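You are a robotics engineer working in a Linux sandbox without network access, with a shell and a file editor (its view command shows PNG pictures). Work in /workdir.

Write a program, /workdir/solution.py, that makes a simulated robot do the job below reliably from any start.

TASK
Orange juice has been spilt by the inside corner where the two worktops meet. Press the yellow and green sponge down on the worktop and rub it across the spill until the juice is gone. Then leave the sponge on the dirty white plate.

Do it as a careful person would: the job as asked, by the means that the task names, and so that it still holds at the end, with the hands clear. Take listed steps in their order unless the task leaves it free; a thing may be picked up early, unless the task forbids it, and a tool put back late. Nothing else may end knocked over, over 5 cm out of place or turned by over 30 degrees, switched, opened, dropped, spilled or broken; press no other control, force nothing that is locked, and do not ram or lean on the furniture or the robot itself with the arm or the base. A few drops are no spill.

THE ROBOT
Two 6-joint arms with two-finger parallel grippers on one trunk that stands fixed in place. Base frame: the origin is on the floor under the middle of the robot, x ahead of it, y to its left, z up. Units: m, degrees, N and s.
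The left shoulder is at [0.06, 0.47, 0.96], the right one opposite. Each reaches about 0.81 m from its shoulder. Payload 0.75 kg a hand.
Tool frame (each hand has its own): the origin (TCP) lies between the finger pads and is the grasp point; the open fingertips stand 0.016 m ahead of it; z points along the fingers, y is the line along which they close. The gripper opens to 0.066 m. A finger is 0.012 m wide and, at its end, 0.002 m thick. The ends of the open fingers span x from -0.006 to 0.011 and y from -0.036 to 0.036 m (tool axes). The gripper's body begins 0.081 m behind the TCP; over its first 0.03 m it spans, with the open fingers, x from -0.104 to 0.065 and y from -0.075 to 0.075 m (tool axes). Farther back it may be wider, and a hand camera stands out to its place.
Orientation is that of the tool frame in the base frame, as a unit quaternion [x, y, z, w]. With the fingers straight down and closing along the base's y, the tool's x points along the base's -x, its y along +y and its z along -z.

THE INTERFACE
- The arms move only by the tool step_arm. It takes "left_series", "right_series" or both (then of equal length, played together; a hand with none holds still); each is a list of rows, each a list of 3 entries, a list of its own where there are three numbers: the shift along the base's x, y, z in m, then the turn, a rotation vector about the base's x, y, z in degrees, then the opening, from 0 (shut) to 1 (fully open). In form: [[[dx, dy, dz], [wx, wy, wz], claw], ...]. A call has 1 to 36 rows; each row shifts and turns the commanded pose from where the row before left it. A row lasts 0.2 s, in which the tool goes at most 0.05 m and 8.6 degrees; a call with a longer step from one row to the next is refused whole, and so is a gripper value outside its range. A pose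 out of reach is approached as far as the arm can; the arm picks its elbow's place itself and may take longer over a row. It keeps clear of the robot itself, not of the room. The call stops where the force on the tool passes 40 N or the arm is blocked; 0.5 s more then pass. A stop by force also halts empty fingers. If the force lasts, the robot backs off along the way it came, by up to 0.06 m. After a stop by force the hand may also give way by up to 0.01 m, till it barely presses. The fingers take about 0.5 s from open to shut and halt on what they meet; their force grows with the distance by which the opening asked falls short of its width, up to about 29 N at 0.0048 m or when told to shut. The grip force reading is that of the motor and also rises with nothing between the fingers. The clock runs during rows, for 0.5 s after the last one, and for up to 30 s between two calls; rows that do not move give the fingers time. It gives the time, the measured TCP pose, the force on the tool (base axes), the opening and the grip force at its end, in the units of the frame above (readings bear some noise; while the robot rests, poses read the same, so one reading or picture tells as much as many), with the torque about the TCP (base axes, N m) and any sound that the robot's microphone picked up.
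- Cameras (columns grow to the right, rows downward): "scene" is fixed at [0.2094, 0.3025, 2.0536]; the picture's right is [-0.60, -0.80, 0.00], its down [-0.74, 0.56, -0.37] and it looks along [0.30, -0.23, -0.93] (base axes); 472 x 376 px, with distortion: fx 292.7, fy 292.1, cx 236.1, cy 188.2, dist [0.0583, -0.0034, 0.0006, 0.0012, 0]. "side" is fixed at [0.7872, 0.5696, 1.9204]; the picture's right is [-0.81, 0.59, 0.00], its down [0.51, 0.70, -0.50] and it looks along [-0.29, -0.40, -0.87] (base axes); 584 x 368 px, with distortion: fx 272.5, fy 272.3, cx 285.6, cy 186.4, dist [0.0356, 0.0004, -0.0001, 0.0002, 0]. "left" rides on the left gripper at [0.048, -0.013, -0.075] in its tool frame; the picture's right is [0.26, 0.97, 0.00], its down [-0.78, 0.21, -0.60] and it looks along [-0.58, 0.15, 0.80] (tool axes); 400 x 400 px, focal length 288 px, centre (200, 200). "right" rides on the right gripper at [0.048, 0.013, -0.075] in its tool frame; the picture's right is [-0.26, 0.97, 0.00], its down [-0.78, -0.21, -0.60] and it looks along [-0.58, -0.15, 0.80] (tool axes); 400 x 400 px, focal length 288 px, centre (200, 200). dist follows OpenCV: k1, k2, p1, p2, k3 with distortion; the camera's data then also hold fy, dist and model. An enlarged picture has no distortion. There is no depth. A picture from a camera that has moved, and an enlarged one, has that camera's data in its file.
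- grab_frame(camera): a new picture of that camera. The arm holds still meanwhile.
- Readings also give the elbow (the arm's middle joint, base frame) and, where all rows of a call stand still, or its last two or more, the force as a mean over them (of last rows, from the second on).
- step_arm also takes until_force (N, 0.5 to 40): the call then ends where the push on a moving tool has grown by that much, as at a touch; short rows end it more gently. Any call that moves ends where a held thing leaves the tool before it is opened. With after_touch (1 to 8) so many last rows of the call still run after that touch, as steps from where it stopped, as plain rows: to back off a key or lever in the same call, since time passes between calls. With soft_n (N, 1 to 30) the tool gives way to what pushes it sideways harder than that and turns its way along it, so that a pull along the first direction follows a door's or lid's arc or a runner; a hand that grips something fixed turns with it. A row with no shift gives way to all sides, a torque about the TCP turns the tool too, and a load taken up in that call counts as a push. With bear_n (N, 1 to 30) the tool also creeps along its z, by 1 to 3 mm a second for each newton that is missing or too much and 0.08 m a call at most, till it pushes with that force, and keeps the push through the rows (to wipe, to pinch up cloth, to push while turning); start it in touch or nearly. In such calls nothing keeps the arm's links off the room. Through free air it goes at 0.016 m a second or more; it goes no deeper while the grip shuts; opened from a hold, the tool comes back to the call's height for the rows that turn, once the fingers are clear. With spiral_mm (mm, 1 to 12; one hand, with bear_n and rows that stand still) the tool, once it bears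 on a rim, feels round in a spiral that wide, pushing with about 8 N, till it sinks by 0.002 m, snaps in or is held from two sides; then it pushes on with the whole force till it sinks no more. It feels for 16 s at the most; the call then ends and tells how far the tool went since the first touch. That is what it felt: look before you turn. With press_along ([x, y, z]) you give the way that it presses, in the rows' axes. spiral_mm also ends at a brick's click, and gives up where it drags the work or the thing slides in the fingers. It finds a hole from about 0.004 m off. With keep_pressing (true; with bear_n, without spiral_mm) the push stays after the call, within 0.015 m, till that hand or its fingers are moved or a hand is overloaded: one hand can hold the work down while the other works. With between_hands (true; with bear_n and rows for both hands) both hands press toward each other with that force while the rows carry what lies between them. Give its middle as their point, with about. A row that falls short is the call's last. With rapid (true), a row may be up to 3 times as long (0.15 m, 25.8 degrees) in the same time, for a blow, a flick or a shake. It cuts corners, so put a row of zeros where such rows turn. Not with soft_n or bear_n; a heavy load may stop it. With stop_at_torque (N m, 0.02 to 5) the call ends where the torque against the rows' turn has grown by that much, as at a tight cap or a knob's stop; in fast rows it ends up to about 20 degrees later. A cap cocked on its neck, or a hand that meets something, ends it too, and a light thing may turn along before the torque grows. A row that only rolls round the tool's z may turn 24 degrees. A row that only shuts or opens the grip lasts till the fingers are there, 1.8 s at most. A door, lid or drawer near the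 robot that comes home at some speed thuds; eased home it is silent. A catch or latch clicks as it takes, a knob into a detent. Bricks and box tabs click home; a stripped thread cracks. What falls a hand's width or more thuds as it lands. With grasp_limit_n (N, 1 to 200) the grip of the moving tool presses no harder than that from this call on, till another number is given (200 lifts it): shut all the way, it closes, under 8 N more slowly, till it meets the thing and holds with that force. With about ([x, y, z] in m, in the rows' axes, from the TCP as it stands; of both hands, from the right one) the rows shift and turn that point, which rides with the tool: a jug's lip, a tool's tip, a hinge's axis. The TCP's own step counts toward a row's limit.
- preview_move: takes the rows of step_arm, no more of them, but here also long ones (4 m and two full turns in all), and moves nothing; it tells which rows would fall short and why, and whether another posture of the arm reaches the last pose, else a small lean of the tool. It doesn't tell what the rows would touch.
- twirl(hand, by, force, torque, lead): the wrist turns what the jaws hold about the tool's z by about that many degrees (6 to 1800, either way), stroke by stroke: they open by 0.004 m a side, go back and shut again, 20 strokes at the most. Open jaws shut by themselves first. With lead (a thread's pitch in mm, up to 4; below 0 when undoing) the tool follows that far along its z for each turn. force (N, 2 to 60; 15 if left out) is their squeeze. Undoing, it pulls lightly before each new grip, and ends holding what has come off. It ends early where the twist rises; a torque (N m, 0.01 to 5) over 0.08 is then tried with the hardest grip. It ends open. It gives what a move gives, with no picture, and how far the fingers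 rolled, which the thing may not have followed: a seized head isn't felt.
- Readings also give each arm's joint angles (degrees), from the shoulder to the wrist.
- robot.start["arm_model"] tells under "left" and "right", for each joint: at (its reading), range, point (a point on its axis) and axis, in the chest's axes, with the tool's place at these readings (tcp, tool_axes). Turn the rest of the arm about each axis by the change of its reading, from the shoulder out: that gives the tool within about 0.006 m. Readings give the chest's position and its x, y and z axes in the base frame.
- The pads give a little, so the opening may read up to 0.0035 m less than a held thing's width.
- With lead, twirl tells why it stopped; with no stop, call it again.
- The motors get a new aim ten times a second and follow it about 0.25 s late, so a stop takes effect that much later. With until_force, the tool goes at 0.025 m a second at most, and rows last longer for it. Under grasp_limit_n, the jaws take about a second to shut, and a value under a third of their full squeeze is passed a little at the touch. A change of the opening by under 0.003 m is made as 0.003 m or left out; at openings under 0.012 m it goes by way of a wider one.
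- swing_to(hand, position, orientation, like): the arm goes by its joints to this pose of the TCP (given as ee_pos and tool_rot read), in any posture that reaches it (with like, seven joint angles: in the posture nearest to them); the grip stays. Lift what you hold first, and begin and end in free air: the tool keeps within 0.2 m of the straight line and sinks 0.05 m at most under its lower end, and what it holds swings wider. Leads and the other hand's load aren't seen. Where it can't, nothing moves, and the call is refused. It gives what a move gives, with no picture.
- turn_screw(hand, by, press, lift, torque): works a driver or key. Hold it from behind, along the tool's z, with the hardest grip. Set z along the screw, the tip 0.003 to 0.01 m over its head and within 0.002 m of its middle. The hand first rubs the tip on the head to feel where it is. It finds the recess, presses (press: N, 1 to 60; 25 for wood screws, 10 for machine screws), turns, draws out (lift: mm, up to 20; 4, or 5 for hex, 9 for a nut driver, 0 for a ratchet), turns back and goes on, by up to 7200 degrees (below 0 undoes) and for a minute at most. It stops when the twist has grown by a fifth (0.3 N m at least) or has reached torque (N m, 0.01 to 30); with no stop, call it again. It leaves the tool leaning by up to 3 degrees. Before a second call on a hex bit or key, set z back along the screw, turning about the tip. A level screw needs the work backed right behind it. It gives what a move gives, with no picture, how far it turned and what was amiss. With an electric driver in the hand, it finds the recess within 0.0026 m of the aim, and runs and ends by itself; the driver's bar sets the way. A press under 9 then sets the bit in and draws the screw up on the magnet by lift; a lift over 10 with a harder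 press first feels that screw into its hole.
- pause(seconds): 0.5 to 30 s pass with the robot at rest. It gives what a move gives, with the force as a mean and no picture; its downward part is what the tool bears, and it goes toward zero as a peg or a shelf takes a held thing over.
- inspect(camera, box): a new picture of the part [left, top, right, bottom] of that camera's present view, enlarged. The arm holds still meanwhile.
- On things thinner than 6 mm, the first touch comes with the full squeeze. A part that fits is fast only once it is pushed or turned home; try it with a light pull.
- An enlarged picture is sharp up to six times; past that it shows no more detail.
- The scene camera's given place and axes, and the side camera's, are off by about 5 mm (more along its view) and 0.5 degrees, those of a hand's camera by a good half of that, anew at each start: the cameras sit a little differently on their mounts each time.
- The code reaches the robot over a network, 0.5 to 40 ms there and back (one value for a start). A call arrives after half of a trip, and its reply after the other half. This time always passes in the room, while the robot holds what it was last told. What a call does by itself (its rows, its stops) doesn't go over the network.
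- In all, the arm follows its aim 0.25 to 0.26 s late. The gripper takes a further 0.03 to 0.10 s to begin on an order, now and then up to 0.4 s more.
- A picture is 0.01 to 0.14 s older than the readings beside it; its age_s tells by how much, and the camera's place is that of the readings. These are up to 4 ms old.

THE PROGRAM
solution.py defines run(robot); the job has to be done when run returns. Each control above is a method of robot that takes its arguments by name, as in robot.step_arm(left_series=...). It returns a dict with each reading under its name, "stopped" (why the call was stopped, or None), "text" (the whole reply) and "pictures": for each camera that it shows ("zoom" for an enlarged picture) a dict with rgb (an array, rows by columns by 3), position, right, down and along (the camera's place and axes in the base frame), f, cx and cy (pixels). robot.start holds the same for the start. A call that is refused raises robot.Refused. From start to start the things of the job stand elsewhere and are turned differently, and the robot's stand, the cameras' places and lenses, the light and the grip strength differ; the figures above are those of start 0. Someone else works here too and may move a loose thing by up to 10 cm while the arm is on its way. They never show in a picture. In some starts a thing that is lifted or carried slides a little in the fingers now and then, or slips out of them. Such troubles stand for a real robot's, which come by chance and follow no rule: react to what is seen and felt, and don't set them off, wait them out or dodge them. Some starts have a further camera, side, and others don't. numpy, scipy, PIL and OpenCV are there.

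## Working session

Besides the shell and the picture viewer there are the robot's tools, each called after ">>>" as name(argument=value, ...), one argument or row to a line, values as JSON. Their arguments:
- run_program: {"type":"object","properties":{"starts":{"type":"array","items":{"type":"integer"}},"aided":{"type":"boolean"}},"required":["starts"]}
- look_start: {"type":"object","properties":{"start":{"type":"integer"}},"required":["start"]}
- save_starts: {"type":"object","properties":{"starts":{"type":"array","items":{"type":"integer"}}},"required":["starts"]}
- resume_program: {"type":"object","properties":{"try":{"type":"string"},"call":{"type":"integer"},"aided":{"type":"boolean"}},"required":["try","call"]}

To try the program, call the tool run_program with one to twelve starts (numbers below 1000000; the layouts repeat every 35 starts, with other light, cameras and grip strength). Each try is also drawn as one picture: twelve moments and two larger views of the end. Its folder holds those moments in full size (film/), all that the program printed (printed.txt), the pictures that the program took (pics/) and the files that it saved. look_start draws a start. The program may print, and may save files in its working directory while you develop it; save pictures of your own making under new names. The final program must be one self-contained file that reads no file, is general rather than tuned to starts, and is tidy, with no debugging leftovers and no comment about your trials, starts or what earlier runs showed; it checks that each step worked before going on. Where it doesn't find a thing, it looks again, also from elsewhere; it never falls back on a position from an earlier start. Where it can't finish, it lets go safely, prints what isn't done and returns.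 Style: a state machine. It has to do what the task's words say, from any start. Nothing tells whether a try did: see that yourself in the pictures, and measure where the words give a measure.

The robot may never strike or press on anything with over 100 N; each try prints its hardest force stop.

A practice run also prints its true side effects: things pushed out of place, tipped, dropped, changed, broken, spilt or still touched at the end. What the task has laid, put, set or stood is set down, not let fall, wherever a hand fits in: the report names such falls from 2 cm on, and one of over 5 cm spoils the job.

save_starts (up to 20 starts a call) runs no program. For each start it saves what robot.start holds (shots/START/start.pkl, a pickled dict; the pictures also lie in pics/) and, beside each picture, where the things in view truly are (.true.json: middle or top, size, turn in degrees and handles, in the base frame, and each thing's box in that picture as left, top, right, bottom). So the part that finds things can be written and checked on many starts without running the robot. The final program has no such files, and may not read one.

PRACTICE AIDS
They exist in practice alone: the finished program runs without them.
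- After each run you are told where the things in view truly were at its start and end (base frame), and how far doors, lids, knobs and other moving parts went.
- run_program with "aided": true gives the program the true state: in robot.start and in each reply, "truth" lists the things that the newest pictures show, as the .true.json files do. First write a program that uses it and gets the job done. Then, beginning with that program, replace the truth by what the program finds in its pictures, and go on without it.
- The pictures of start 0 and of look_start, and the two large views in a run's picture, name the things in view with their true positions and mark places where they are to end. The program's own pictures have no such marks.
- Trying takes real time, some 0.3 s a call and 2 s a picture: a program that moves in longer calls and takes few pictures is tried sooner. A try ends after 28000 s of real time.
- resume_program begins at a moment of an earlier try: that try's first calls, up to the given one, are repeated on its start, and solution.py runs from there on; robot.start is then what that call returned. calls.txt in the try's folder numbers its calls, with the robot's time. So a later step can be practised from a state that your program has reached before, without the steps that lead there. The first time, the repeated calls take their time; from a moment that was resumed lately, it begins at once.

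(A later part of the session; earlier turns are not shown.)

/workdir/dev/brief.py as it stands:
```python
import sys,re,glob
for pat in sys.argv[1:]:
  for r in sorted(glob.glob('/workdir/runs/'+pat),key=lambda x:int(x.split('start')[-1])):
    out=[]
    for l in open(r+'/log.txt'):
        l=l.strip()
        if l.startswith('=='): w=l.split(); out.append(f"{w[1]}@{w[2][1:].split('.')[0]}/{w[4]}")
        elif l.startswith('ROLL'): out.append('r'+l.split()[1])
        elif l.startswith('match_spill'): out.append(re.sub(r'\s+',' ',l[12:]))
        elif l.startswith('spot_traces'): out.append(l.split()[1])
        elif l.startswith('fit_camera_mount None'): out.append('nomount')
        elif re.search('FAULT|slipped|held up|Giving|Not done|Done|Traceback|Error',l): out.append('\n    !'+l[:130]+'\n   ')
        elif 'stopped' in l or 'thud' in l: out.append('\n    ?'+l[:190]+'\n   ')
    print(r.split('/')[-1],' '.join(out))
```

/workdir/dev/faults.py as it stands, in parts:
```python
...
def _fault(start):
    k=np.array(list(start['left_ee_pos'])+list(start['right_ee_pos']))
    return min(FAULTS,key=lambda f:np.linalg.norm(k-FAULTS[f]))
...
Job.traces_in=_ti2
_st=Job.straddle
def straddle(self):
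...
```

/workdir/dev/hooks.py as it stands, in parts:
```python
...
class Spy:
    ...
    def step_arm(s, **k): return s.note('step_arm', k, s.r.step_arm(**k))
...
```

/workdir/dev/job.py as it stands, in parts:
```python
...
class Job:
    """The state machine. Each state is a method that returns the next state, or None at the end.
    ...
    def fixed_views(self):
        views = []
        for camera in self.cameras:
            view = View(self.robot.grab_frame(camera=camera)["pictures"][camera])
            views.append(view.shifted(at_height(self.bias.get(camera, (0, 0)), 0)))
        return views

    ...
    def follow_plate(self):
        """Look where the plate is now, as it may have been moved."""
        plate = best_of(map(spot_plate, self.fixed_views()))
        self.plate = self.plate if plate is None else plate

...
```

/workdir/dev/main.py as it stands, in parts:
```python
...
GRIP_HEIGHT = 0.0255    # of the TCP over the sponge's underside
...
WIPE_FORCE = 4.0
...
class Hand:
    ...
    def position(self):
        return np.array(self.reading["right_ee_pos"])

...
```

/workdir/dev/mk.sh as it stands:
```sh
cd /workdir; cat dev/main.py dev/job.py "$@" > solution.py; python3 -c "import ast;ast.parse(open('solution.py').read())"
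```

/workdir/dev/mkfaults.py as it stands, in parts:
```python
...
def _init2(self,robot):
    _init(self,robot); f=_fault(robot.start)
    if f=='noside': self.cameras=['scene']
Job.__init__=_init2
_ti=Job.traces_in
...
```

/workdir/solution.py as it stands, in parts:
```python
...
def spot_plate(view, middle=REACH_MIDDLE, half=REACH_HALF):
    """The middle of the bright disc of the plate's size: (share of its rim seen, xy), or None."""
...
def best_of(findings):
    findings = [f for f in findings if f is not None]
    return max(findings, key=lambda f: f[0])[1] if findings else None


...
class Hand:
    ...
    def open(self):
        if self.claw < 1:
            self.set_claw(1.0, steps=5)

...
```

View /workdir/dev/a.png

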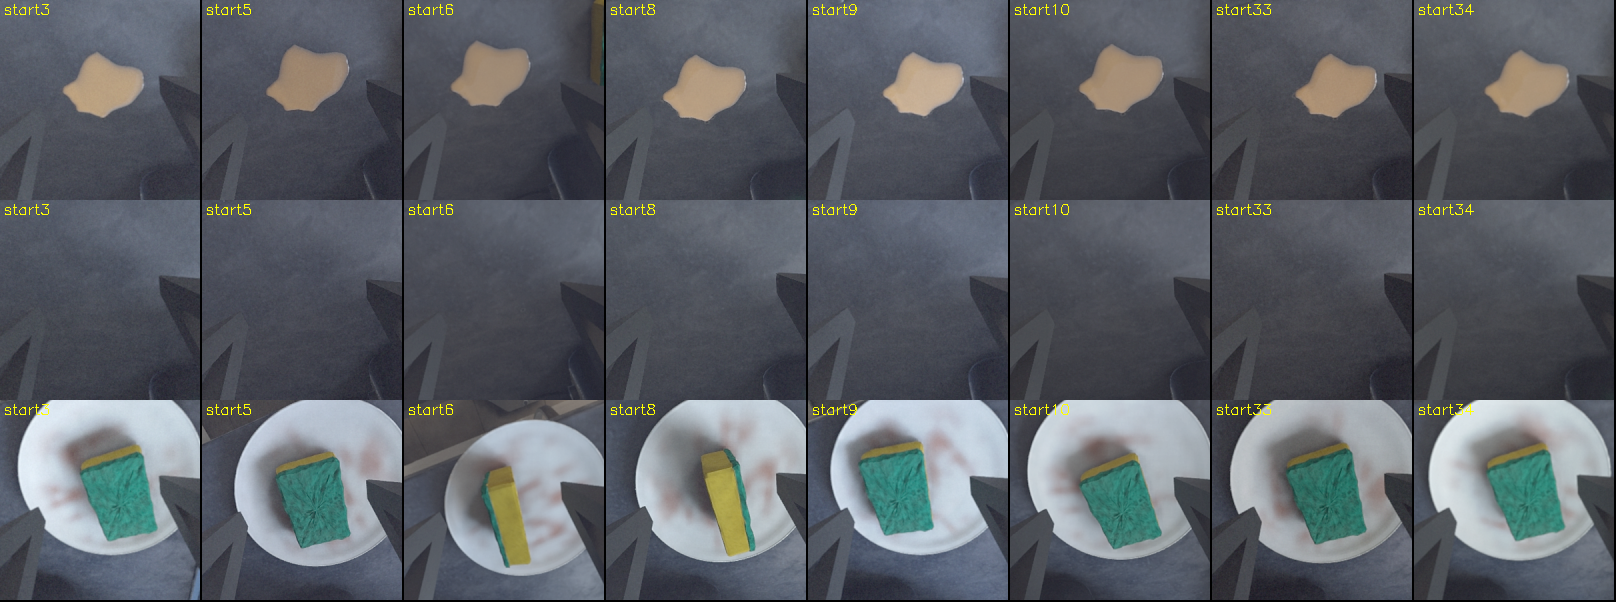

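```bash
cd /workdir; python3 - <<'E'
import glob,re,numpy as np
for r in sorted(glob.glob('runs/015*')):
    z=[];F=[]
    for l in open(r+'/log.txt'):
        if 'BEAR' in l:
            z.append(eval(re.search(r' p(\[.*?\])',l)[1])[2]); F.append(eval(re.search(r' F(\[.*?\])',l)[1])[2])
    print(r,'z %.4f..%.4f'%(min(z),max(z)),'Fz %.1f..%.1f'%(min(F),max(F)))
E
cat runs/015_start11/printed.txt | head; ls runs/015_start11 runs/015_start11/film
python3 - <<'E'
p='/workdir/dev/job.py'; s=open(p).read()
a="plate = best_of(map(spot_plate, self.fixed_views()))\n        self.plate = self.plate if"
assert a in s
s=s.replace(a,"plate = best_of(spot_plate(view, self.plate, 0.3) for view in self.fixed_views())\n        self.plate = self.plate if")
open(p,'w').write(s)
p='/workdir/dev/mkfaults.py'; s=open(p).read()
s=s.replace("    if f=='noside': self.cameras=['scene']","    if f=='noside': self.cameras=['scene']\n    if f[:5]=='blind': self.cameras=[]")
open(p,'w').write(s)
E
sh dev/mk.sh; awk 'length>100{print FILENAME": "FNR": "length}' solution.py; python3 - <<'E'
import ast,re
src=open('/workdir/solution.py').read(); t=ast.parse(src)
names=set()
for n in ast.walk(t):
    if isinstance(n,(ast.FunctionDef,ast.ClassDef)): names.add(n.name)
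    if isinstance(n,ast.Name) and isinstance(n.ctx,ast.Store): names.add(n.id)
    if isinstance(n,ast.Attribute) and isinstance(n.ctx,ast.Store): names.add(n.attr)
    if isinstance(n,ast.alias): names.add((n.asname or n.name))
print([n for n in names if len(re.findall(r'\b'+n+r'\b',src))<2])
E
```

```text
runs/015_start11 z 0.9188..0.9195 Fz 7.6..15.0
runs/015_start12 z 0.9168..0.9177 Fz 4.8..12.1
runs/015_start13 z 0.9173..0.9187 Fz 8.3..13.0
runs/015_start14 z 0.9156..0.9172 Fz 7.8..13.7
runs/015_start16 z 0.9167..0.9176 Fz 6.7..13.9
runs/015_start17 z 0.9217..0.9236 Fz 5.6..11.9
runs/015_start18 z 0.9172..0.9176 Fz 6.1..11.5
runs/015_start19 z 0.9139..0.9153 Fz 7.2..14.1
runs/015_start20 z 0.9179..0.9187 Fz 7.6..13.8
runs/015_start21 z 0.9166..0.9174 Fz 6.6..12.3
runs/015_start23 z 0.9196..0.9206 Fz 7.6..13.9
runs/015_start24 z 0.9183..0.9187 Fz 6.0..12.1
runs/015_start11:
calls.txt
film
film.png
log.pkl
log.txt
pics
printed.txt
solution.py

runs/015_start11/film:
00_0s.png
01_12s.png
02_25s.png
03_37s.png
04_50s.png
05_71s.png
06_80s.png
07_97s.png
08_112s.png
09_129s.png
10_137s.png
11_158s.png
solution.py: 465: 101
solution.py: 749: 101
solution.py: 756: 101
[]
```

```bash
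cd /workdir; python3 - <<'E'
import glob,re,numpy as np
for r in sorted(glob.glob('runs/015*')):
    z=[];last=None;fl=None;g=None;st=''
    for l in open(r+'/log.txt'):
        m=re.search(r'fit_sponge misfit (\S+) at \[(.*?)\]',l)
        if m: last=float(m[2].split()[2])
        if l.startswith('=='): st=l.split()[1]
        if l.startswith('== straddle'): fl=last-0.01575
        if st=='grasp' and 'c0.30' in l and g is None: g=eval(re.search(r' p(\[.*?\])',l)[1])[2]
        if 'BEAR' in l: z.append(eval(re.search(r' p(\[.*?\])',l)[1])[2])
    print(r,'floor %.4f grasp z %.4f  tip over floor %.1f..%.1f mm'%(fl,g,(min(z)-fl-0.0175)*1000,(max(z)-fl-0.0175)*1000))
E
python3 - <<'E'
import cv2,numpy as np
ims=[cv2.imread('/workdir/runs/015_start%s/film/%s'%(s,sorted(__import__('os').listdir('/workdir/runs/015_start%s/film'%s))[4])) for s in (11,19)]
print(ims[0].shape); cv2.imwrite('/workdir/dev/a.png',np.hstack(ims))
E
```

```text
runs/015_start11 floor 0.9006 grasp z 0.9265  tip over floor 0.6..1.4 mm
runs/015_start12 floor 0.8999 grasp z 0.9240  tip over floor -0.6..0.3 mm
runs/015_start13 floor 0.8992 grasp z 0.9247  tip over floor 0.6..1.9 mm
runs/015_start14 floor 0.8962 grasp z 0.9214  tip over floor 1.9..3.6 mm
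runs/015_start16 floor 0.8966 grasp z 0.9217  tip over floor 2.6..3.5 mm
runs/015_start17 floor 0.9002 grasp z 0.9250  tip over floor 3.9..5.8 mm
runs/015_start18 floor 0.8997 grasp z 0.9241  tip over floor -0.0..0.4 mm
runs/015_start19 floor 0.8964 grasp z 0.9219  tip over floor -0.0..1.4 mm
runs/015_start20 floor 0.8992 grasp z 0.9227  tip over floor 1.2..1.9 mm
runs/015_start21 floor 0.8984 grasp z 0.9232  tip over floor 0.6..1.5 mm
runs/015_start23 floor 0.8962 grasp z 0.9211  tip over floor 5.8..6.8 mm
runs/015_start24 floor 0.8994 grasp z 0.9243  tip over floor 1.4..1.7 mm
(400, 640, 3)
```

View /workdir/dev/a.png

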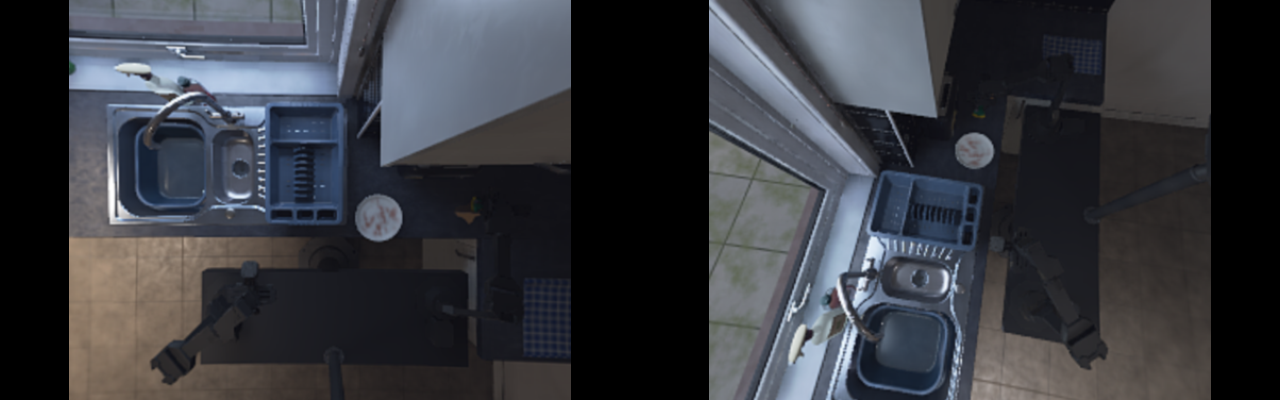

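```bash
cd /workdir; grep -n -m2 -B3 "bear_n" runs/015_start12/calls.txt | cut -c1-200;  grep -n -m1 -B2 "bear_n" runs/015_start19/calls.txt | cut -c1-200; cat > solution.py <<'E'
def run(robot):
    z=[0,0,0]
    print('start',robot.start['right_ee_pos'])
    for f in (1,2,4,4,7,10,15,22):
        r=robot.step_arm(right_series=[[[0,-0.01,0],z,0.3]]*3+[[[0,0.01,0],z,0.3]]*3+[[[0,-0.01,0],z,0.3]]*3+[[[0,0.01,0],z,0.3]]*3,bear_n=f,press_along=[0,0,-1])
        print(f,r['right_ee_pos'],r['right_force'],r['stopped'])
E
```

```text
(no output)
```

```bash
cd /workdir; sed -n 1,3p runs/015_start12/calls.txt | cut -c1-160; for s in 12 19; do awk '/== wipe/{f=1} f&&/BEAR/{print; exit}' runs/015_start$s/log.txt | cut -c1-100; done; sed -n 34,48p runs/015_start12/calls.txt | cut -c1-100;  sed -n 52,64p runs/015_start19/calls.txt | cut -c1-100
```

```text
1 2.3 s step_arm
2 6.3 s step_arm
3 6.3 s grab_frame
  . t48.9 n36 d[ 0.     -0.1134  0.    ] c0.30 p[0.4895, -0.6213, 0.9176] F[14.1, -12.8, 10.1] gap 0
  . t59.9 n36 d[ 0.    -0.112  0.   ] c0.30 p[0.4336, -0.605, 0.9141] F[12.3, -12.6, 11.3] gap 0.024
34 35.6 s grab_frame
35 35.6 s grab_frame
36 38.8 s step_arm
37 39.5 s step_arm
38 40.3 s step_arm
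39 41.2 s step_arm
40 48.9 s step_arm
41 56.6 s step_arm
42 64.4 s step_arm
43 68.7 s step_arm
44 69.6 s step_arm
45 70.5 s step_arm
46 72.8 s step_arm
47 73.7 s step_arm
48 73.7 s inspect
52 47.1 s grab_frame
53 47.1 s grab_frame
54 50.3 s step_arm
55 51.0 s step_arm
56 52.1 s step_arm
57 59.9 s step_arm
58 67.6 s step_arm
59 75.3 s step_arm
60 79.6 s step_arm
61 80.6 s step_arm
62 81.5 s step_arm
63 84.0 s step_arm
64 84.7 s step_arm
```

>>> resume_program(
  try="runs/015_start12",
  call=39,
)

```text
start 12: the program ran to its end; ended at 64 s after 8 calls; force stops 1, the hardest at 43 N; side effects: sponge is still touched; picture: runs/019_start12/film.png
truly, at the start (base frame, m): scouring sponge middle [0.47, -0.41, 0.916]; side plate middle [0.461, -0.225, 0.91], turned -108.0 degrees; dish rack middle [0.654, 0.131, 0.943], turned -90.0 degrees
truly, at the end (base frame, m): scouring sponge middle [0.492, -0.497, 0.915]; side plate middle [0.461, -0.225, 0.91], turned -108.0 degrees; browning dial middle [0.682, -0.539, 0.945], turned to 60.0 degrees (shut 0.0, open 240.0); toaster lever middle [0.682, -0.447, 1.011], slid to -0.0 (shut 0.0, open 0.056); toaster middle [0.682, -0.395, 0.993], turned -90.0 degrees; toaster cord middle [0.771, -0.634, 0.91]; waste knob middle [0.449, 0.451, 0.91], turned to 70.0 degrees (shut 0.0, open 70.0)
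truly, parts that move: waste knob turns from 0 (shut) to 70 (open) degrees: 70 at the start, 70 to 70 on the way, 70 at the end; toaster lever slides from 0 (shut) to 56 (open) mm: -0 at the start, -0 to -0 on the way, -0 at the end; browning dial turns from 0 (shut) to 240 (open) degrees: 60 at the start, 60 to 60 on the way, 60 at the end; right pan cupboard door turns from 0 (shut) to 88 (open) degrees: 0 at the start, 0 to 0 on the way, 0 at the end
start [0.4879, -0.489, 0.9294]
1 [0.4887, -0.4918, 0.9246] [-3.3, -1.6, 3.4] None
2 [0.4891, -0.4942, 0.9216] [-1.0, -2.2, 6.1] None
4 [0.4892, -0.4967, 0.9202] [-4.1, -3.5, 6.2] None
4 [0.4889, -0.4968, 0.9191] [-3.5, -5.3, 6.7] None
7 [0.4893, -0.498, 0.9178] [-4.2, -4.4, 7.7] None
10 [0.4896, -0.4983, 0.9177] [-5.7, -5.8, 8.0] None
15 [0.4905, -0.4996, 0.9175] [-2.0, -4.6, 12.7] None
22 [0.4917, -0.5006, 0.9181] [-5.1, 0.5, 1.7] stopped in row 11 (right hand): the force on the tool passed its limit at 43 N (the readings are from after the stop); the commanded pose is now the measured one
```

>>> resume_program(
  try="runs/015_start19",
  call=56,
)

```text
start 19: the program ran to its end; ended at 74 s after 8 calls; force stops 1, the hardest at 40 N; side effects: sponge is still touched; picture: runs/020_start19/film.png
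truly, at the start (base frame, m): scouring sponge middle [0.42, -0.41, 0.916]; side plate middle [0.43, -0.224, 0.91], turned -177.0 degrees; dish rack middle [0.604, 0.132, 0.943], turned -90.0 degrees; toaster middle [0.632, -0.395, 0.993], turned -90.0 degrees; waste knob middle [0.399, 0.451, 0.91], turned to 70.0 degrees (shut 0.0, open 70.0); toaster lever middle [0.632, -0.446, 1.011], slid to -0.0 (shut 0.0, open 0.056)
truly, at the end (base frame, m): scouring sponge middle [0.439, -0.486, 0.915]; side plate middle [0.43, -0.224, 0.91], turned -177.0 degrees; browning dial middle [0.632, -0.539, 0.945], turned to 60.0 degrees (shut 0.0, open 240.0); toaster lever middle [0.632, -0.446, 1.011], slid to -0.0 (shut 0.0, open 0.056); toaster middle [0.632, -0.395, 0.993], turned -90.0 degrees; toaster cord middle [0.721, -0.634, 0.91]; waste knob middle [0.399, 0.451, 0.91], turned to 70.0 degrees (shut 0.0, open 70.0); right pan cupboard door middle [0.324, -0.361, 0.503], turned to 0.0 degrees (shut 0.0, open 88.0)
truly, parts that move: waste knob turns from 0 (shut) to 70 (open) degrees: 70 at the start, 70 to 70 on the way, 70 at the end; toaster lever slides from 0 (shut) to 56 (open) mm: -0 at the start, -0 to -0 on the way, -0 at the end; browning dial turns from 0 (shut) to 240 (open) degrees: 60 at the start, 60 to 60 on the way, 60 at the end; right pan cupboard door turns from 0 (shut) to 88 (open) degrees: 0 at the start, 0 to 0 on the way, 0 at the end
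start [0.4318, -0.4782, 0.9277]
1 [0.4321, -0.4822, 0.923] [-5.6, -2.2, 1.1] None
2 [0.432, -0.4841, 0.9201] [-7.7, -4.1, 3.1] None
4 [0.4326, -0.4857, 0.9184] [-5.5, -5.1, 7.1] None
4 [0.4326, -0.4859, 0.9179] [-5.0, -4.8, 7.3] None
7 [0.434, -0.4878, 0.9158] [-4.8, -6.0, 9.3] None
10 [0.4339, -0.4875, 0.9154] [-3.9, -5.4, 9.2] None
15 [0.4343, -0.4883, 0.9153] [-6.1, -8.3, 13.2] None
22 [0.4358, -0.4892, 0.9155] [-0.9, 0.4, 4.0] stopped in row 4 (right hand): the force on the tool passed its limit at 40 N (the readings are from after the stop); the commanded pose is now the measured one
```

```bash
cd /workdir; sh dev/mk.sh; cat runs/019*/printed.txt runs/020*/printed.txt
```

```text
start [0.4879, -0.489, 0.9294]
1 [0.4887, -0.4918, 0.9246] [-3.3, -1.6, 3.4] None
2 [0.4891, -0.4942, 0.9216] [-1.0, -2.2, 6.1] None
4 [0.4892, -0.4967, 0.9202] [-4.1, -3.5, 6.2] None
4 [0.4889, -0.4968, 0.9191] [-3.5, -5.3, 6.7] None
7 [0.4893, -0.498, 0.9178] [-4.2, -4.4, 7.7] None
10 [0.4896, -0.4983, 0.9177] [-5.7, -5.8, 8.0] None
15 [0.4905, -0.4996, 0.9175] [-2.0, -4.6, 12.7] None
22 [0.4917, -0.5006, 0.9181] [-5.1, 0.5, 1.7] stopped in row 11 (right hand): the force on the tool passed its limit at 43 N (the readings are from after the stop); the commanded pose is now the measured one
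start [0.4318, -0.4782, 0.9277]
1 [0.4321, -0.4822, 0.923] [-5.6, -2.2, 1.1] None
2 [0.432, -0.4841, 0.9201] [-7.7, -4.1, 3.1] None
4 [0.4326, -0.4857, 0.9184] [-5.5, -5.1, 7.1] None
4 [0.4326, -0.4859, 0.9179] [-5.0, -4.8, 7.3] None
7 [0.434, -0.4878, 0.9158] [-4.8, -6.0, 9.3] None
10 [0.4339, -0.4875, 0.9154] [-3.9, -5.4, 9.2] None
15 [0.4343, -0.4883, 0.9153] [-6.1, -8.3, 13.2] None
22 [0.4358, -0.4892, 0.9155] [-0.9, 0.4, 4.0] stopped in row 4 (right hand): the force on the tool passed its limit at 40 N (the readings are from after the stop); the commanded pose is now the measured one
```

```bash
cd /workdir; python3 - <<'E'
p='dev/mkfaults.py'; s=open(p).read()
s=s.replace("_st=Job.straddle","""_bg=Job.begin
def begin(self):
    global GRIP_HEIGHT, WIPE_FORCE
    f=_fault(self.robot.start)
    if f[0]=='v': GRIP_HEIGHT,WIPE_FORCE=map(float,f[1:].split('_')[:2]); print('VARIANT',f)
    return _bg(self)
Job.begin=begin
_wp=Job.wipe
def wipe(self):
    r=_wp(self)
    if _fault(self.robot.start)[0]=='v' and self.clean_looks==1:
        z=[0,0,0]; a=self.hand.position[2]
        for f in (9,11):
            x=self.robot.r.step_arm(right_series=([[[0,0.005,0],z,0.3]]*3+[[[0,-0.005,0],z,0.3]]*3)*2,bear_n=f,press_along=[0,0,-1])
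        self.hand.reading=x; print('CLEARANCE %.1f'%(1000*(a-x['right_ee_pos'][2])))
    return r
Job.wipe=wipe
_st=Job.straddle""")
open(p,'w').write(s)
E
sed -i "s/FAULT|slipped/VARIANT|CLEARANCE|FAULT|slipped/" dev/brief.py
python3 dev/mkfaults.py 12=v0.0295_3_a 19=v0.0295_3_b 18=v0.0295_4_a 21=v0.0295_4_b 13=v0.0325_3_a 20=v0.0325_3_b 11=v0.0255_2_a 24=v0.0255_2_b; sh dev/mk.sh dev/hooks.py dev/faults.py
```

```text
(no output)
```

>>> run_program(
  starts=[12,19,18,21,13,20,11,24],
  aided=true,
)

```text
start 12: the program ran to its end; ended at 174 s after 110 calls; force stops 0; side effects: none; picture: runs/021_start12/film.png
truly, at the start (base frame, m): scouring sponge middle [0.47, -0.41, 0.916]; side plate middle [0.461, -0.225, 0.91], turned -108.0 degrees; dish rack middle [0.654, 0.131, 0.943], turned -90.0 degrees
truly, at the end (base frame, m): scouring sponge middle [0.503, -0.162, 0.922]; side plate middle [0.496, -0.159, 0.91], turned -107.0 degrees; tea towel middle [0.02, -0.908, 0.902], its own corners [[-0.147, -0.794, 0.901], [-0.145, -0.799, 0.902], [-0.139, -0.798, 0.904], [-0.134, -0.798, 0.906]], 26% lying open; waste knob middle [0.449, 0.451, 0.91], turned to 70.0 degrees (shut 0.0, open 70.0)
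truly, parts that move: waste knob turns from 0 (shut) to 70 (open) degrees: 70 at the start, 70 to 70 on the way, 70 at the end; toaster lever slides from 0 (shut) to 56 (open) mm: -0 at the start, -0 to -0 on the way, -0 at the end; browning dial turns from 0 (shut) to 240 (open) degrees: 60 at the start, 60 to 60 on the way, 60 at the end; right pan cupboard door turns from 0 (shut) to 88 (open) degrees: 0 at the start, 0 to 0 on the way, 0 at the end

start 19: the program ran to its end; ended at 175 s after 112 calls; force stops 0; side effects: none; picture: runs/021_start19/film.png
truly, at the start (base frame, m): scouring sponge middle [0.42, -0.41, 0.916]; side plate middle [0.43, -0.224, 0.91], turned -177.0 degrees; dish rack middle [0.604, 0.132, 0.943], turned -90.0 degrees; toaster middle [0.632, -0.395, 0.993], turned -90.0 degrees; waste knob middle [0.399, 0.451, 0.91], turned to 70.0 degrees (shut 0.0, open 70.0); toaster lever middle [0.632, -0.446, 1.011], slid to -0.0 (shut 0.0, open 0.056)
truly, at the end (base frame, m): scouring sponge middle [0.422, -0.205, 0.922]; side plate middle [0.43, -0.224, 0.91], turned -177.0 degrees; waste knob middle [0.399, 0.451, 0.91], turned to 70.0 degrees (shut 0.0, open 70.0); tea towel middle [-0.03, -0.908, 0.902], its own corners [[-0.197, -0.794, 0.901], [-0.195, -0.799, 0.902], [-0.188, -0.798, 0.904], [-0.184, -0.798, 0.906]], 26% lying open
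truly, parts that move: waste knob turns from 0 (shut) to 70 (open) degrees: 70 at the start, 70 to 70 on the way, 70 at the end; toaster lever slides from 0 (shut) to 56 (open) mm: -0 at the start, -0 to -0 on the way, -0 at the end; browning dial turns from 0 (shut) to 240 (open) degrees: 60 at the start, 60 to 60 on the way, 60 at the end; right pan cupboard door turns from 0 (shut) to 88 (open) degrees: 0 at the start, 0 to 0 on the way, 0 at the end

start 18: the program ran to its end; ended at 161 s after 103 calls; force stops 0; side effects: none; picture: runs/021_start18/film.png
truly, at the start (base frame, m): scouring sponge middle [0.47, -0.41, 0.916]; side plate middle [0.452, -0.179, 0.91], turned -157.0 degrees; dish rack middle [0.654, 0.131, 0.943], turned -90.0 degrees; toaster middle [0.682, -0.395, 0.993], turned -90.0 degrees
truly, at the end (base frame, m): scouring sponge middle [0.459, -0.175, 0.922]; side plate middle [0.452, -0.179, 0.91], turned -157.0 degrees; tea towel middle [0.02, -0.908, 0.902], its own corners [[-0.147, -0.794, 0.901], [-0.145, -0.799, 0.902], [-0.139, -0.798, 0.904], [-0.134, -0.798, 0.906]], 26% lying open; waste knob middle [0.449, 0.451, 0.91], turned to 70.0 degrees (shut 0.0, open 70.0)
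truly, parts that move: waste knob turns from 0 (shut) to 70 (open) degrees: 70 at the start, 70 to 70 on the way, 70 at the end; toaster lever slides from 0 (shut) to 56 (open) mm: -0 at the start, -0 to -0 on the way, -0 at the end; browning dial turns from 0 (shut) to 240 (open) degrees: 60 at the start, 60 to 60 on the way, 60 at the end; right pan cupboard door turns from 0 (shut) to 88 (open) degrees: 0 at the start, 0 to 0 on the way, 0 at the end

start 21: the program ran to its end; ended at 162 s after 103 calls; force stops 0; side effects: none; picture: runs/021_start21/film.png
truly, at the start (base frame, m): scouring sponge middle [0.47, -0.41, 0.916]; side plate middle [0.433, -0.249, 0.91], turned 83.0 degrees; dish rack middle [0.654, 0.131, 0.943], turned -90.0 degrees; toaster middle [0.682, -0.395, 0.993], turned -90.0 degrees; toaster lever middle [0.682, -0.447, 1.011], slid to -0.0 (shut 0.0, open 0.056)
truly, at the end (base frame, m): scouring sponge middle [0.462, -0.159, 0.922]; side plate middle [0.467, -0.163, 0.91], turned 78.0 degrees; tea towel middle [0.02, -0.908, 0.902], its own corners [[-0.147, -0.794, 0.901], [-0.145, -0.799, 0.902], [-0.139, -0.798, 0.904], [-0.134, -0.798, 0.906]], 26% lying open; waste knob middle [0.449, 0.451, 0.91], turned to 70.0 degrees (shut 0.0, open 70.0)
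truly, parts that move: toaster lever slides from 0 (shut) to 56 (open) mm: -0 at the start, -0 to -0 on the way, -0 at the end; waste knob turns from 0 (shut) to 70 (open) degrees: 70 at the start, 70 to 70 on the way, 70 at the end; browning dial turns from 0 (shut) to 240 (open) degrees: 60 at the start, 60 to 60 on the way, 60 at the end; right pan cupboard door turns from 0 (shut) to 88 (open) degrees: 0 at the start, 0 to 0 on the way, 0 at the end

start 13: the program ran to its end; ended at 160 s after 104 calls; force stops 0; side effects: none; picture: runs/021_start13/film.png
truly, at the start (base frame, m): scouring sponge middle [0.47, -0.46, 0.916]; side plate middle [0.451, -0.217, 0.91], turned 103.0 degrees; dish rack middle [0.654, 0.082, 0.943], turned -90.0 degrees; waste knob middle [0.449, 0.401, 0.91], turned to 70.0 degrees (shut 0.0, open 70.0)
truly, at the end (base frame, m): scouring sponge middle [0.446, -0.219, 0.922]; side plate middle [0.451, -0.217, 0.91], turned 103.0 degrees; waste knob middle [0.449, 0.401, 0.91], turned to 70.0 degrees (shut 0.0, open 70.0); tea towel middle [0.02, -0.958, 0.902], its own corners [[-0.147, -0.844, 0.901], [-0.145, -0.849, 0.902], [-0.138, -0.848, 0.904], [-0.134, -0.848, 0.906]], 26% lying open
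truly, parts that move: waste knob turns from 0 (shut) to 70 (open) degrees: 70 at the start, 70 to 70 on the way, 70 at the end; toaster lever slides from 0 (shut) to 56 (open) mm: -0 at the start, -0 to -0 on the way, -0 at the end; browning dial turns from 0 (shut) to 240 (open) degrees: 60 at the start, 60 to 60 on the way, 60 at the end; right pan cupboard door turns from 0 (shut) to 88 (open) degrees: 0 at the start, 0 to 0 on the way, 0 at the end

start 20: the program ran to its end; ended at 168 s after 110 calls; force stops 0; side effects: none; picture: runs/021_start20/film.png
truly, at the start (base frame, m): scouring sponge middle [0.42, -0.41, 0.916]; side plate middle [0.41, -0.172, 0.91], turned 106.0 degrees; dish rack middle [0.604, 0.132, 0.943], turned -90.0 degrees; waste knob middle [0.399, 0.451, 0.91], turned to 70.0 degrees (shut 0.0, open 70.0)
truly, at the end (base frame, m): scouring sponge middle [0.414, -0.177, 0.922]; side plate middle [0.41, -0.172, 0.91], turned 106.0 degrees; waste knob middle [0.399, 0.451, 0.91], turned to 70.0 degrees (shut 0.0, open 70.0); tea towel middle [-0.03, -0.908, 0.902], its own corners [[-0.197, -0.794, 0.901], [-0.195, -0.799, 0.902], [-0.188, -0.798, 0.904], [-0.184, -0.798, 0.906]], 26% lying open
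truly, parts that move: waste knob turns from 0 (shut) to 70 (open) degrees: 70 at the start, 70 to 70 on the way, 70 at the end; toaster lever slides from 0 (shut) to 56 (open) mm: -0 at the start, -0 to -0 on the way, -0 at the end; browning dial turns from 0 (shut) to 240 (open) degrees: 60 at the start, 60 to 60 on the way, 60 at the end; right pan cupboard door turns from 0 (shut) to 88 (open) degrees: 0 at the start, 0 to 0 on the way, 0 at the end

start 11: the program ran to its end; ended at 166 s after 108 calls; force stops 0; side effects: none; picture: runs/021_start11/film.png
truly, at the start (base frame, m): scouring sponge middle [0.47, -0.41, 0.916]; side plate middle [0.434, -0.182, 0.91], turned 9.0 degrees; dish rack middle [0.654, 0.132, 0.943], turned -90.0 degrees; waste knob middle [0.449, 0.451, 0.91], turned to 70.0 degrees (shut 0.0, open 70.0)
truly, at the end (base frame, m): scouring sponge middle [0.434, -0.193, 0.922]; side plate middle [0.434, -0.182, 0.91], turned 9.0 degrees; tea towel middle [0.02, -0.908, 0.902], its own corners [[-0.147, -0.794, 0.901], [-0.145, -0.799, 0.902], [-0.138, -0.798, 0.904], [-0.134, -0.798, 0.906]], 26% lying open; waste knob middle [0.449, 0.451, 0.91], turned to 70.0 degrees (shut 0.0, open 70.0)
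truly, parts that move: waste knob turns from 0 (shut) to 70 (open) degrees: 70 at the start, 70 to 70 on the way, 70 at the end; toaster lever slides from 0 (shut) to 56 (open) mm: -0 at the start, -0 to -0 on the way, -0 at the end; browning dial turns from 0 (shut) to 240 (open) degrees: 60 at the start, 60 to 60 on the way, 60 at the end; right pan cupboard door turns from 0 (shut) to 88 (open) degrees: 0 at the start, 0 to 0 on the way, 0 at the end

start 24: the program ran to its end; ended at 161 s after 108 calls; force stops 0; side effects: none; picture: runs/021_start24/film.png
truly, at the start (base frame, m): scouring sponge middle [0.47, -0.41, 0.916]; side plate middle [0.479, -0.254, 0.91], turned -98.0 degrees; toaster middle [0.682, -0.395, 0.993], turned -90.0 degrees; dish rack middle [0.654, 0.132, 0.943], turned -90.0 degrees; toaster lever middle [0.682, -0.446, 1.011], slid to -0.0 (shut 0.0, open 0.056)
truly, at the end (base frame, m): scouring sponge middle [0.48, -0.256, 0.922]; side plate middle [0.479, -0.254, 0.91], turned -99.0 degrees; tea towel middle [0.02, -0.908, 0.902], its own corners [[-0.147, -0.794, 0.901], [-0.145, -0.799, 0.902], [-0.138, -0.798, 0.904], [-0.134, -0.798, 0.906]], 26% lying open; waste knob middle [0.449, 0.451, 0.91], turned to 70.0 degrees (shut 0.0, open 70.0)
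truly, parts that move: toaster lever slides from 0 (shut) to 56 (open) mm: -0 at the start, -0 to -0 on the way, -0 at the end; waste knob turns from 0 (shut) to 70 (open) degrees: 70 at the start, 70 to 70 on the way, 70 at the end; browning dial turns from 0 (shut) to 240 (open) degrees: 60 at the start, 60 to 60 on the way, 60 at the end; right pan cupboard door turns from 0 (shut) to 88 (open) degrees: 0 at the start, 0 to 0 on the way, 0 at the end
```

```bash
cd /workdir; python3 dev/brief.py '021_start*' | grep -v "^ *$" | cut -c1-400; for r in runs/021*; do echo $r $(grep VARIANT $r/log.txt) $(grep BEAR $r/log.txt | grep -o "p\[.*\] F" | awk '{printf "%s ",substr($3,3,4)}') $(grep -h "c0.30" $r/log.txt | grep -o "gf [0-9.]*" | awk '{if(!b||$2<b)b=$2} END{print "mingf",b}'); done
```

```text
021_start11 
    !VARIANT v0.0255_2_a
    survey@0/0 calibrate@6/4 map_spill@10/5 [-0.004 0. ] align@20/7 straddle@31/12 r0.3 grasp@33/13 wipe@38/13 check@71/15 n338 None wipe@76/17 check@87/19 n0 None wipe@92/21 
    !CLEARANCE 0.7
    check@131/23 n0 None place@137/25 r-0.1 verify@154/30 n0 finish@161/34 
    !Done: the juice is gone and the sponge lies on the plate.
021_start12 
    !VARIANT v0.0295_3_a
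    survey@0/0 calibrate@6/4 nomount map_spill@12/6 [-0.006 -0.002] align@22/8 straddle@32/13 r0.4 grasp@34/14 wipe@39/14 check@72/16 n639 n113 wipe@77/18 check@95/20 n0 n0 wipe@99/22 
    !CLEARANCE 2.0
    check@138/24 n0 n0 place@143/26 r-0.1 verify@161/31 n0 finish@169/35 
    !Done: the juice is gone and the sponge lies on the plate.
021_start13 
    !VARIANT v0.0325_3_a
    survey@0/0 calibrate@6/4 map_spill@10/5 [-0.002 0.004] align@19/7 straddle@29/11 r0.5 grasp@31/12 wipe@35/12 check@68/14 n521 n488 wipe@73/16 check@84/18 n0 n0 wipe@88/20 
    !CLEARANCE 1.6
    check@127/22 n0 n0 place@133/24 r0.0 verify@148/29 n0 finish@156/33 
    !Done: the juice is gone and the sponge lies on the plate.
021_start18 
    !VARIANT v0.0295_4_a
    survey@0/0 calibrate@6/4 map_spill@10/5 [-0.004 0. ] align@19/7 straddle@29/11 r0.0 grasp@31/12 wipe@35/12 check@68/14 n640 n688 wipe@73/16 check@84/18 n0 n0 wipe@88/20 
    !CLEARANCE 1.9
    check@126/22 n0 n0 place@131/24 r-0.4 verify@148/29 n0 finish@156/33 
    !Done: the juice is gone and the sponge lies on the plate.
021_start19 
    !VARIANT v0.0295_3_b
    survey@0/0 calibrate@6/4 map_spill@10/5 [-0.006 -0.01 ] align@19/7 straddle@28/11 r0.4 grasp@30/12 wipe@35/12 check@68/14 n266 None wipe@73/16 check@93/18 n32 None wipe@97/20 check@104/22 n36 None wipe@108/24 
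    !CLEARANCE 1.2
    check@146/26 n0 None place@150/28 r2.3 verify@164/33 n0 finish@171/37 
    !Done: the juice is gone and the sponge lies on the plate.
021_start20 
    !VARIANT v0.0325_3_b
    survey@0/0 calibrate@6/4 map_spill@11/5 [-0.004 -0.002] align@20/7 straddle@33/13 r-0.2 grasp@36/14 wipe@40/14 check@74/16 n433 n468 wipe@79/18 check@90/20 n0 n0 wipe@95/22 
    !CLEARANCE 2.8
    check@133/24 n0 n0 place@138/26 r-0.6 verify@155/31 n0 finish@163/35 
    !Done: the juice is gone and the sponge lies on the plate.
021_start21 
    !VARIANT v0.0295_4_b
    survey@0/0 calibrate@5/4 map_spill@10/5 [-0.004 -0.002] align@19/7 straddle@28/11 r0.4 grasp@30/12 wipe@35/12 check@68/14 n409 n413 wipe@73/16 check@84/18 n0 n0 wipe@89/20 
    !CLEARANCE 1.6
    check@127/22 n0 n0 place@133/24 r0.9 verify@150/29 n0 finish@158/33 
    !Done: the juice is gone and the sponge lies on the plate.
021_start24 
    !VARIANT v0.0255_2_b
    survey@0/0 calibrate@6/4 map_spill@10/5 [0.002 0.004] align@18/7 straddle@28/12 r0.3 grasp@30/13 wipe@35/13 check@68/15 n628 None wipe@74/17 check@84/19 n0 None wipe@89/21 
    !CLEARANCE 0.6
    check@128/23 n0 None place@134/25 r0.3 verify@150/30 n0 finish@157/34 
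    !Done: the juice is gone and the sponge lies on the plate.
runs/021_start11 VARIANT v0.0255_2_a 9201 9205 919] 919] 9196 9194 9198 9188 919] mingf 14.1
runs/021_start12 VARIANT v0.0295_3_a 922] 9233 9217 9219 9228 9219 9213 9236 9218 9218 mingf 12.2
runs/021_start13 VARIANT v0.0325_3_a 9224 9237 9227 9227 9231 9221 9232 9219 9219 mingf 11.2
runs/021_start18 VARIANT v0.0295_4_a 9217 9228 9216 9218 9212 9207 9222 9195 9193 mingf 12.0
runs/021_start19 VARIANT v0.0295_3_b 9186 9197 9188 9184 9189 9177 9181 9169 9189 9172 9173 mingf 12.1
runs/021_start20 VARIANT v0.0325_3_b 9247 9258 9243 9248 9252 9251 9264 9247 9252 mingf 11.6
runs/021_start21 VARIANT v0.0295_4_b 9219 9239 9214 9216 9216 9216 9235 9211 9216 mingf 12.7
runs/021_start24 VARIANT v0.0255_2_b 9205 9217 9187 9185 9194 9191 9201 9184 9186 mingf 14.4
```

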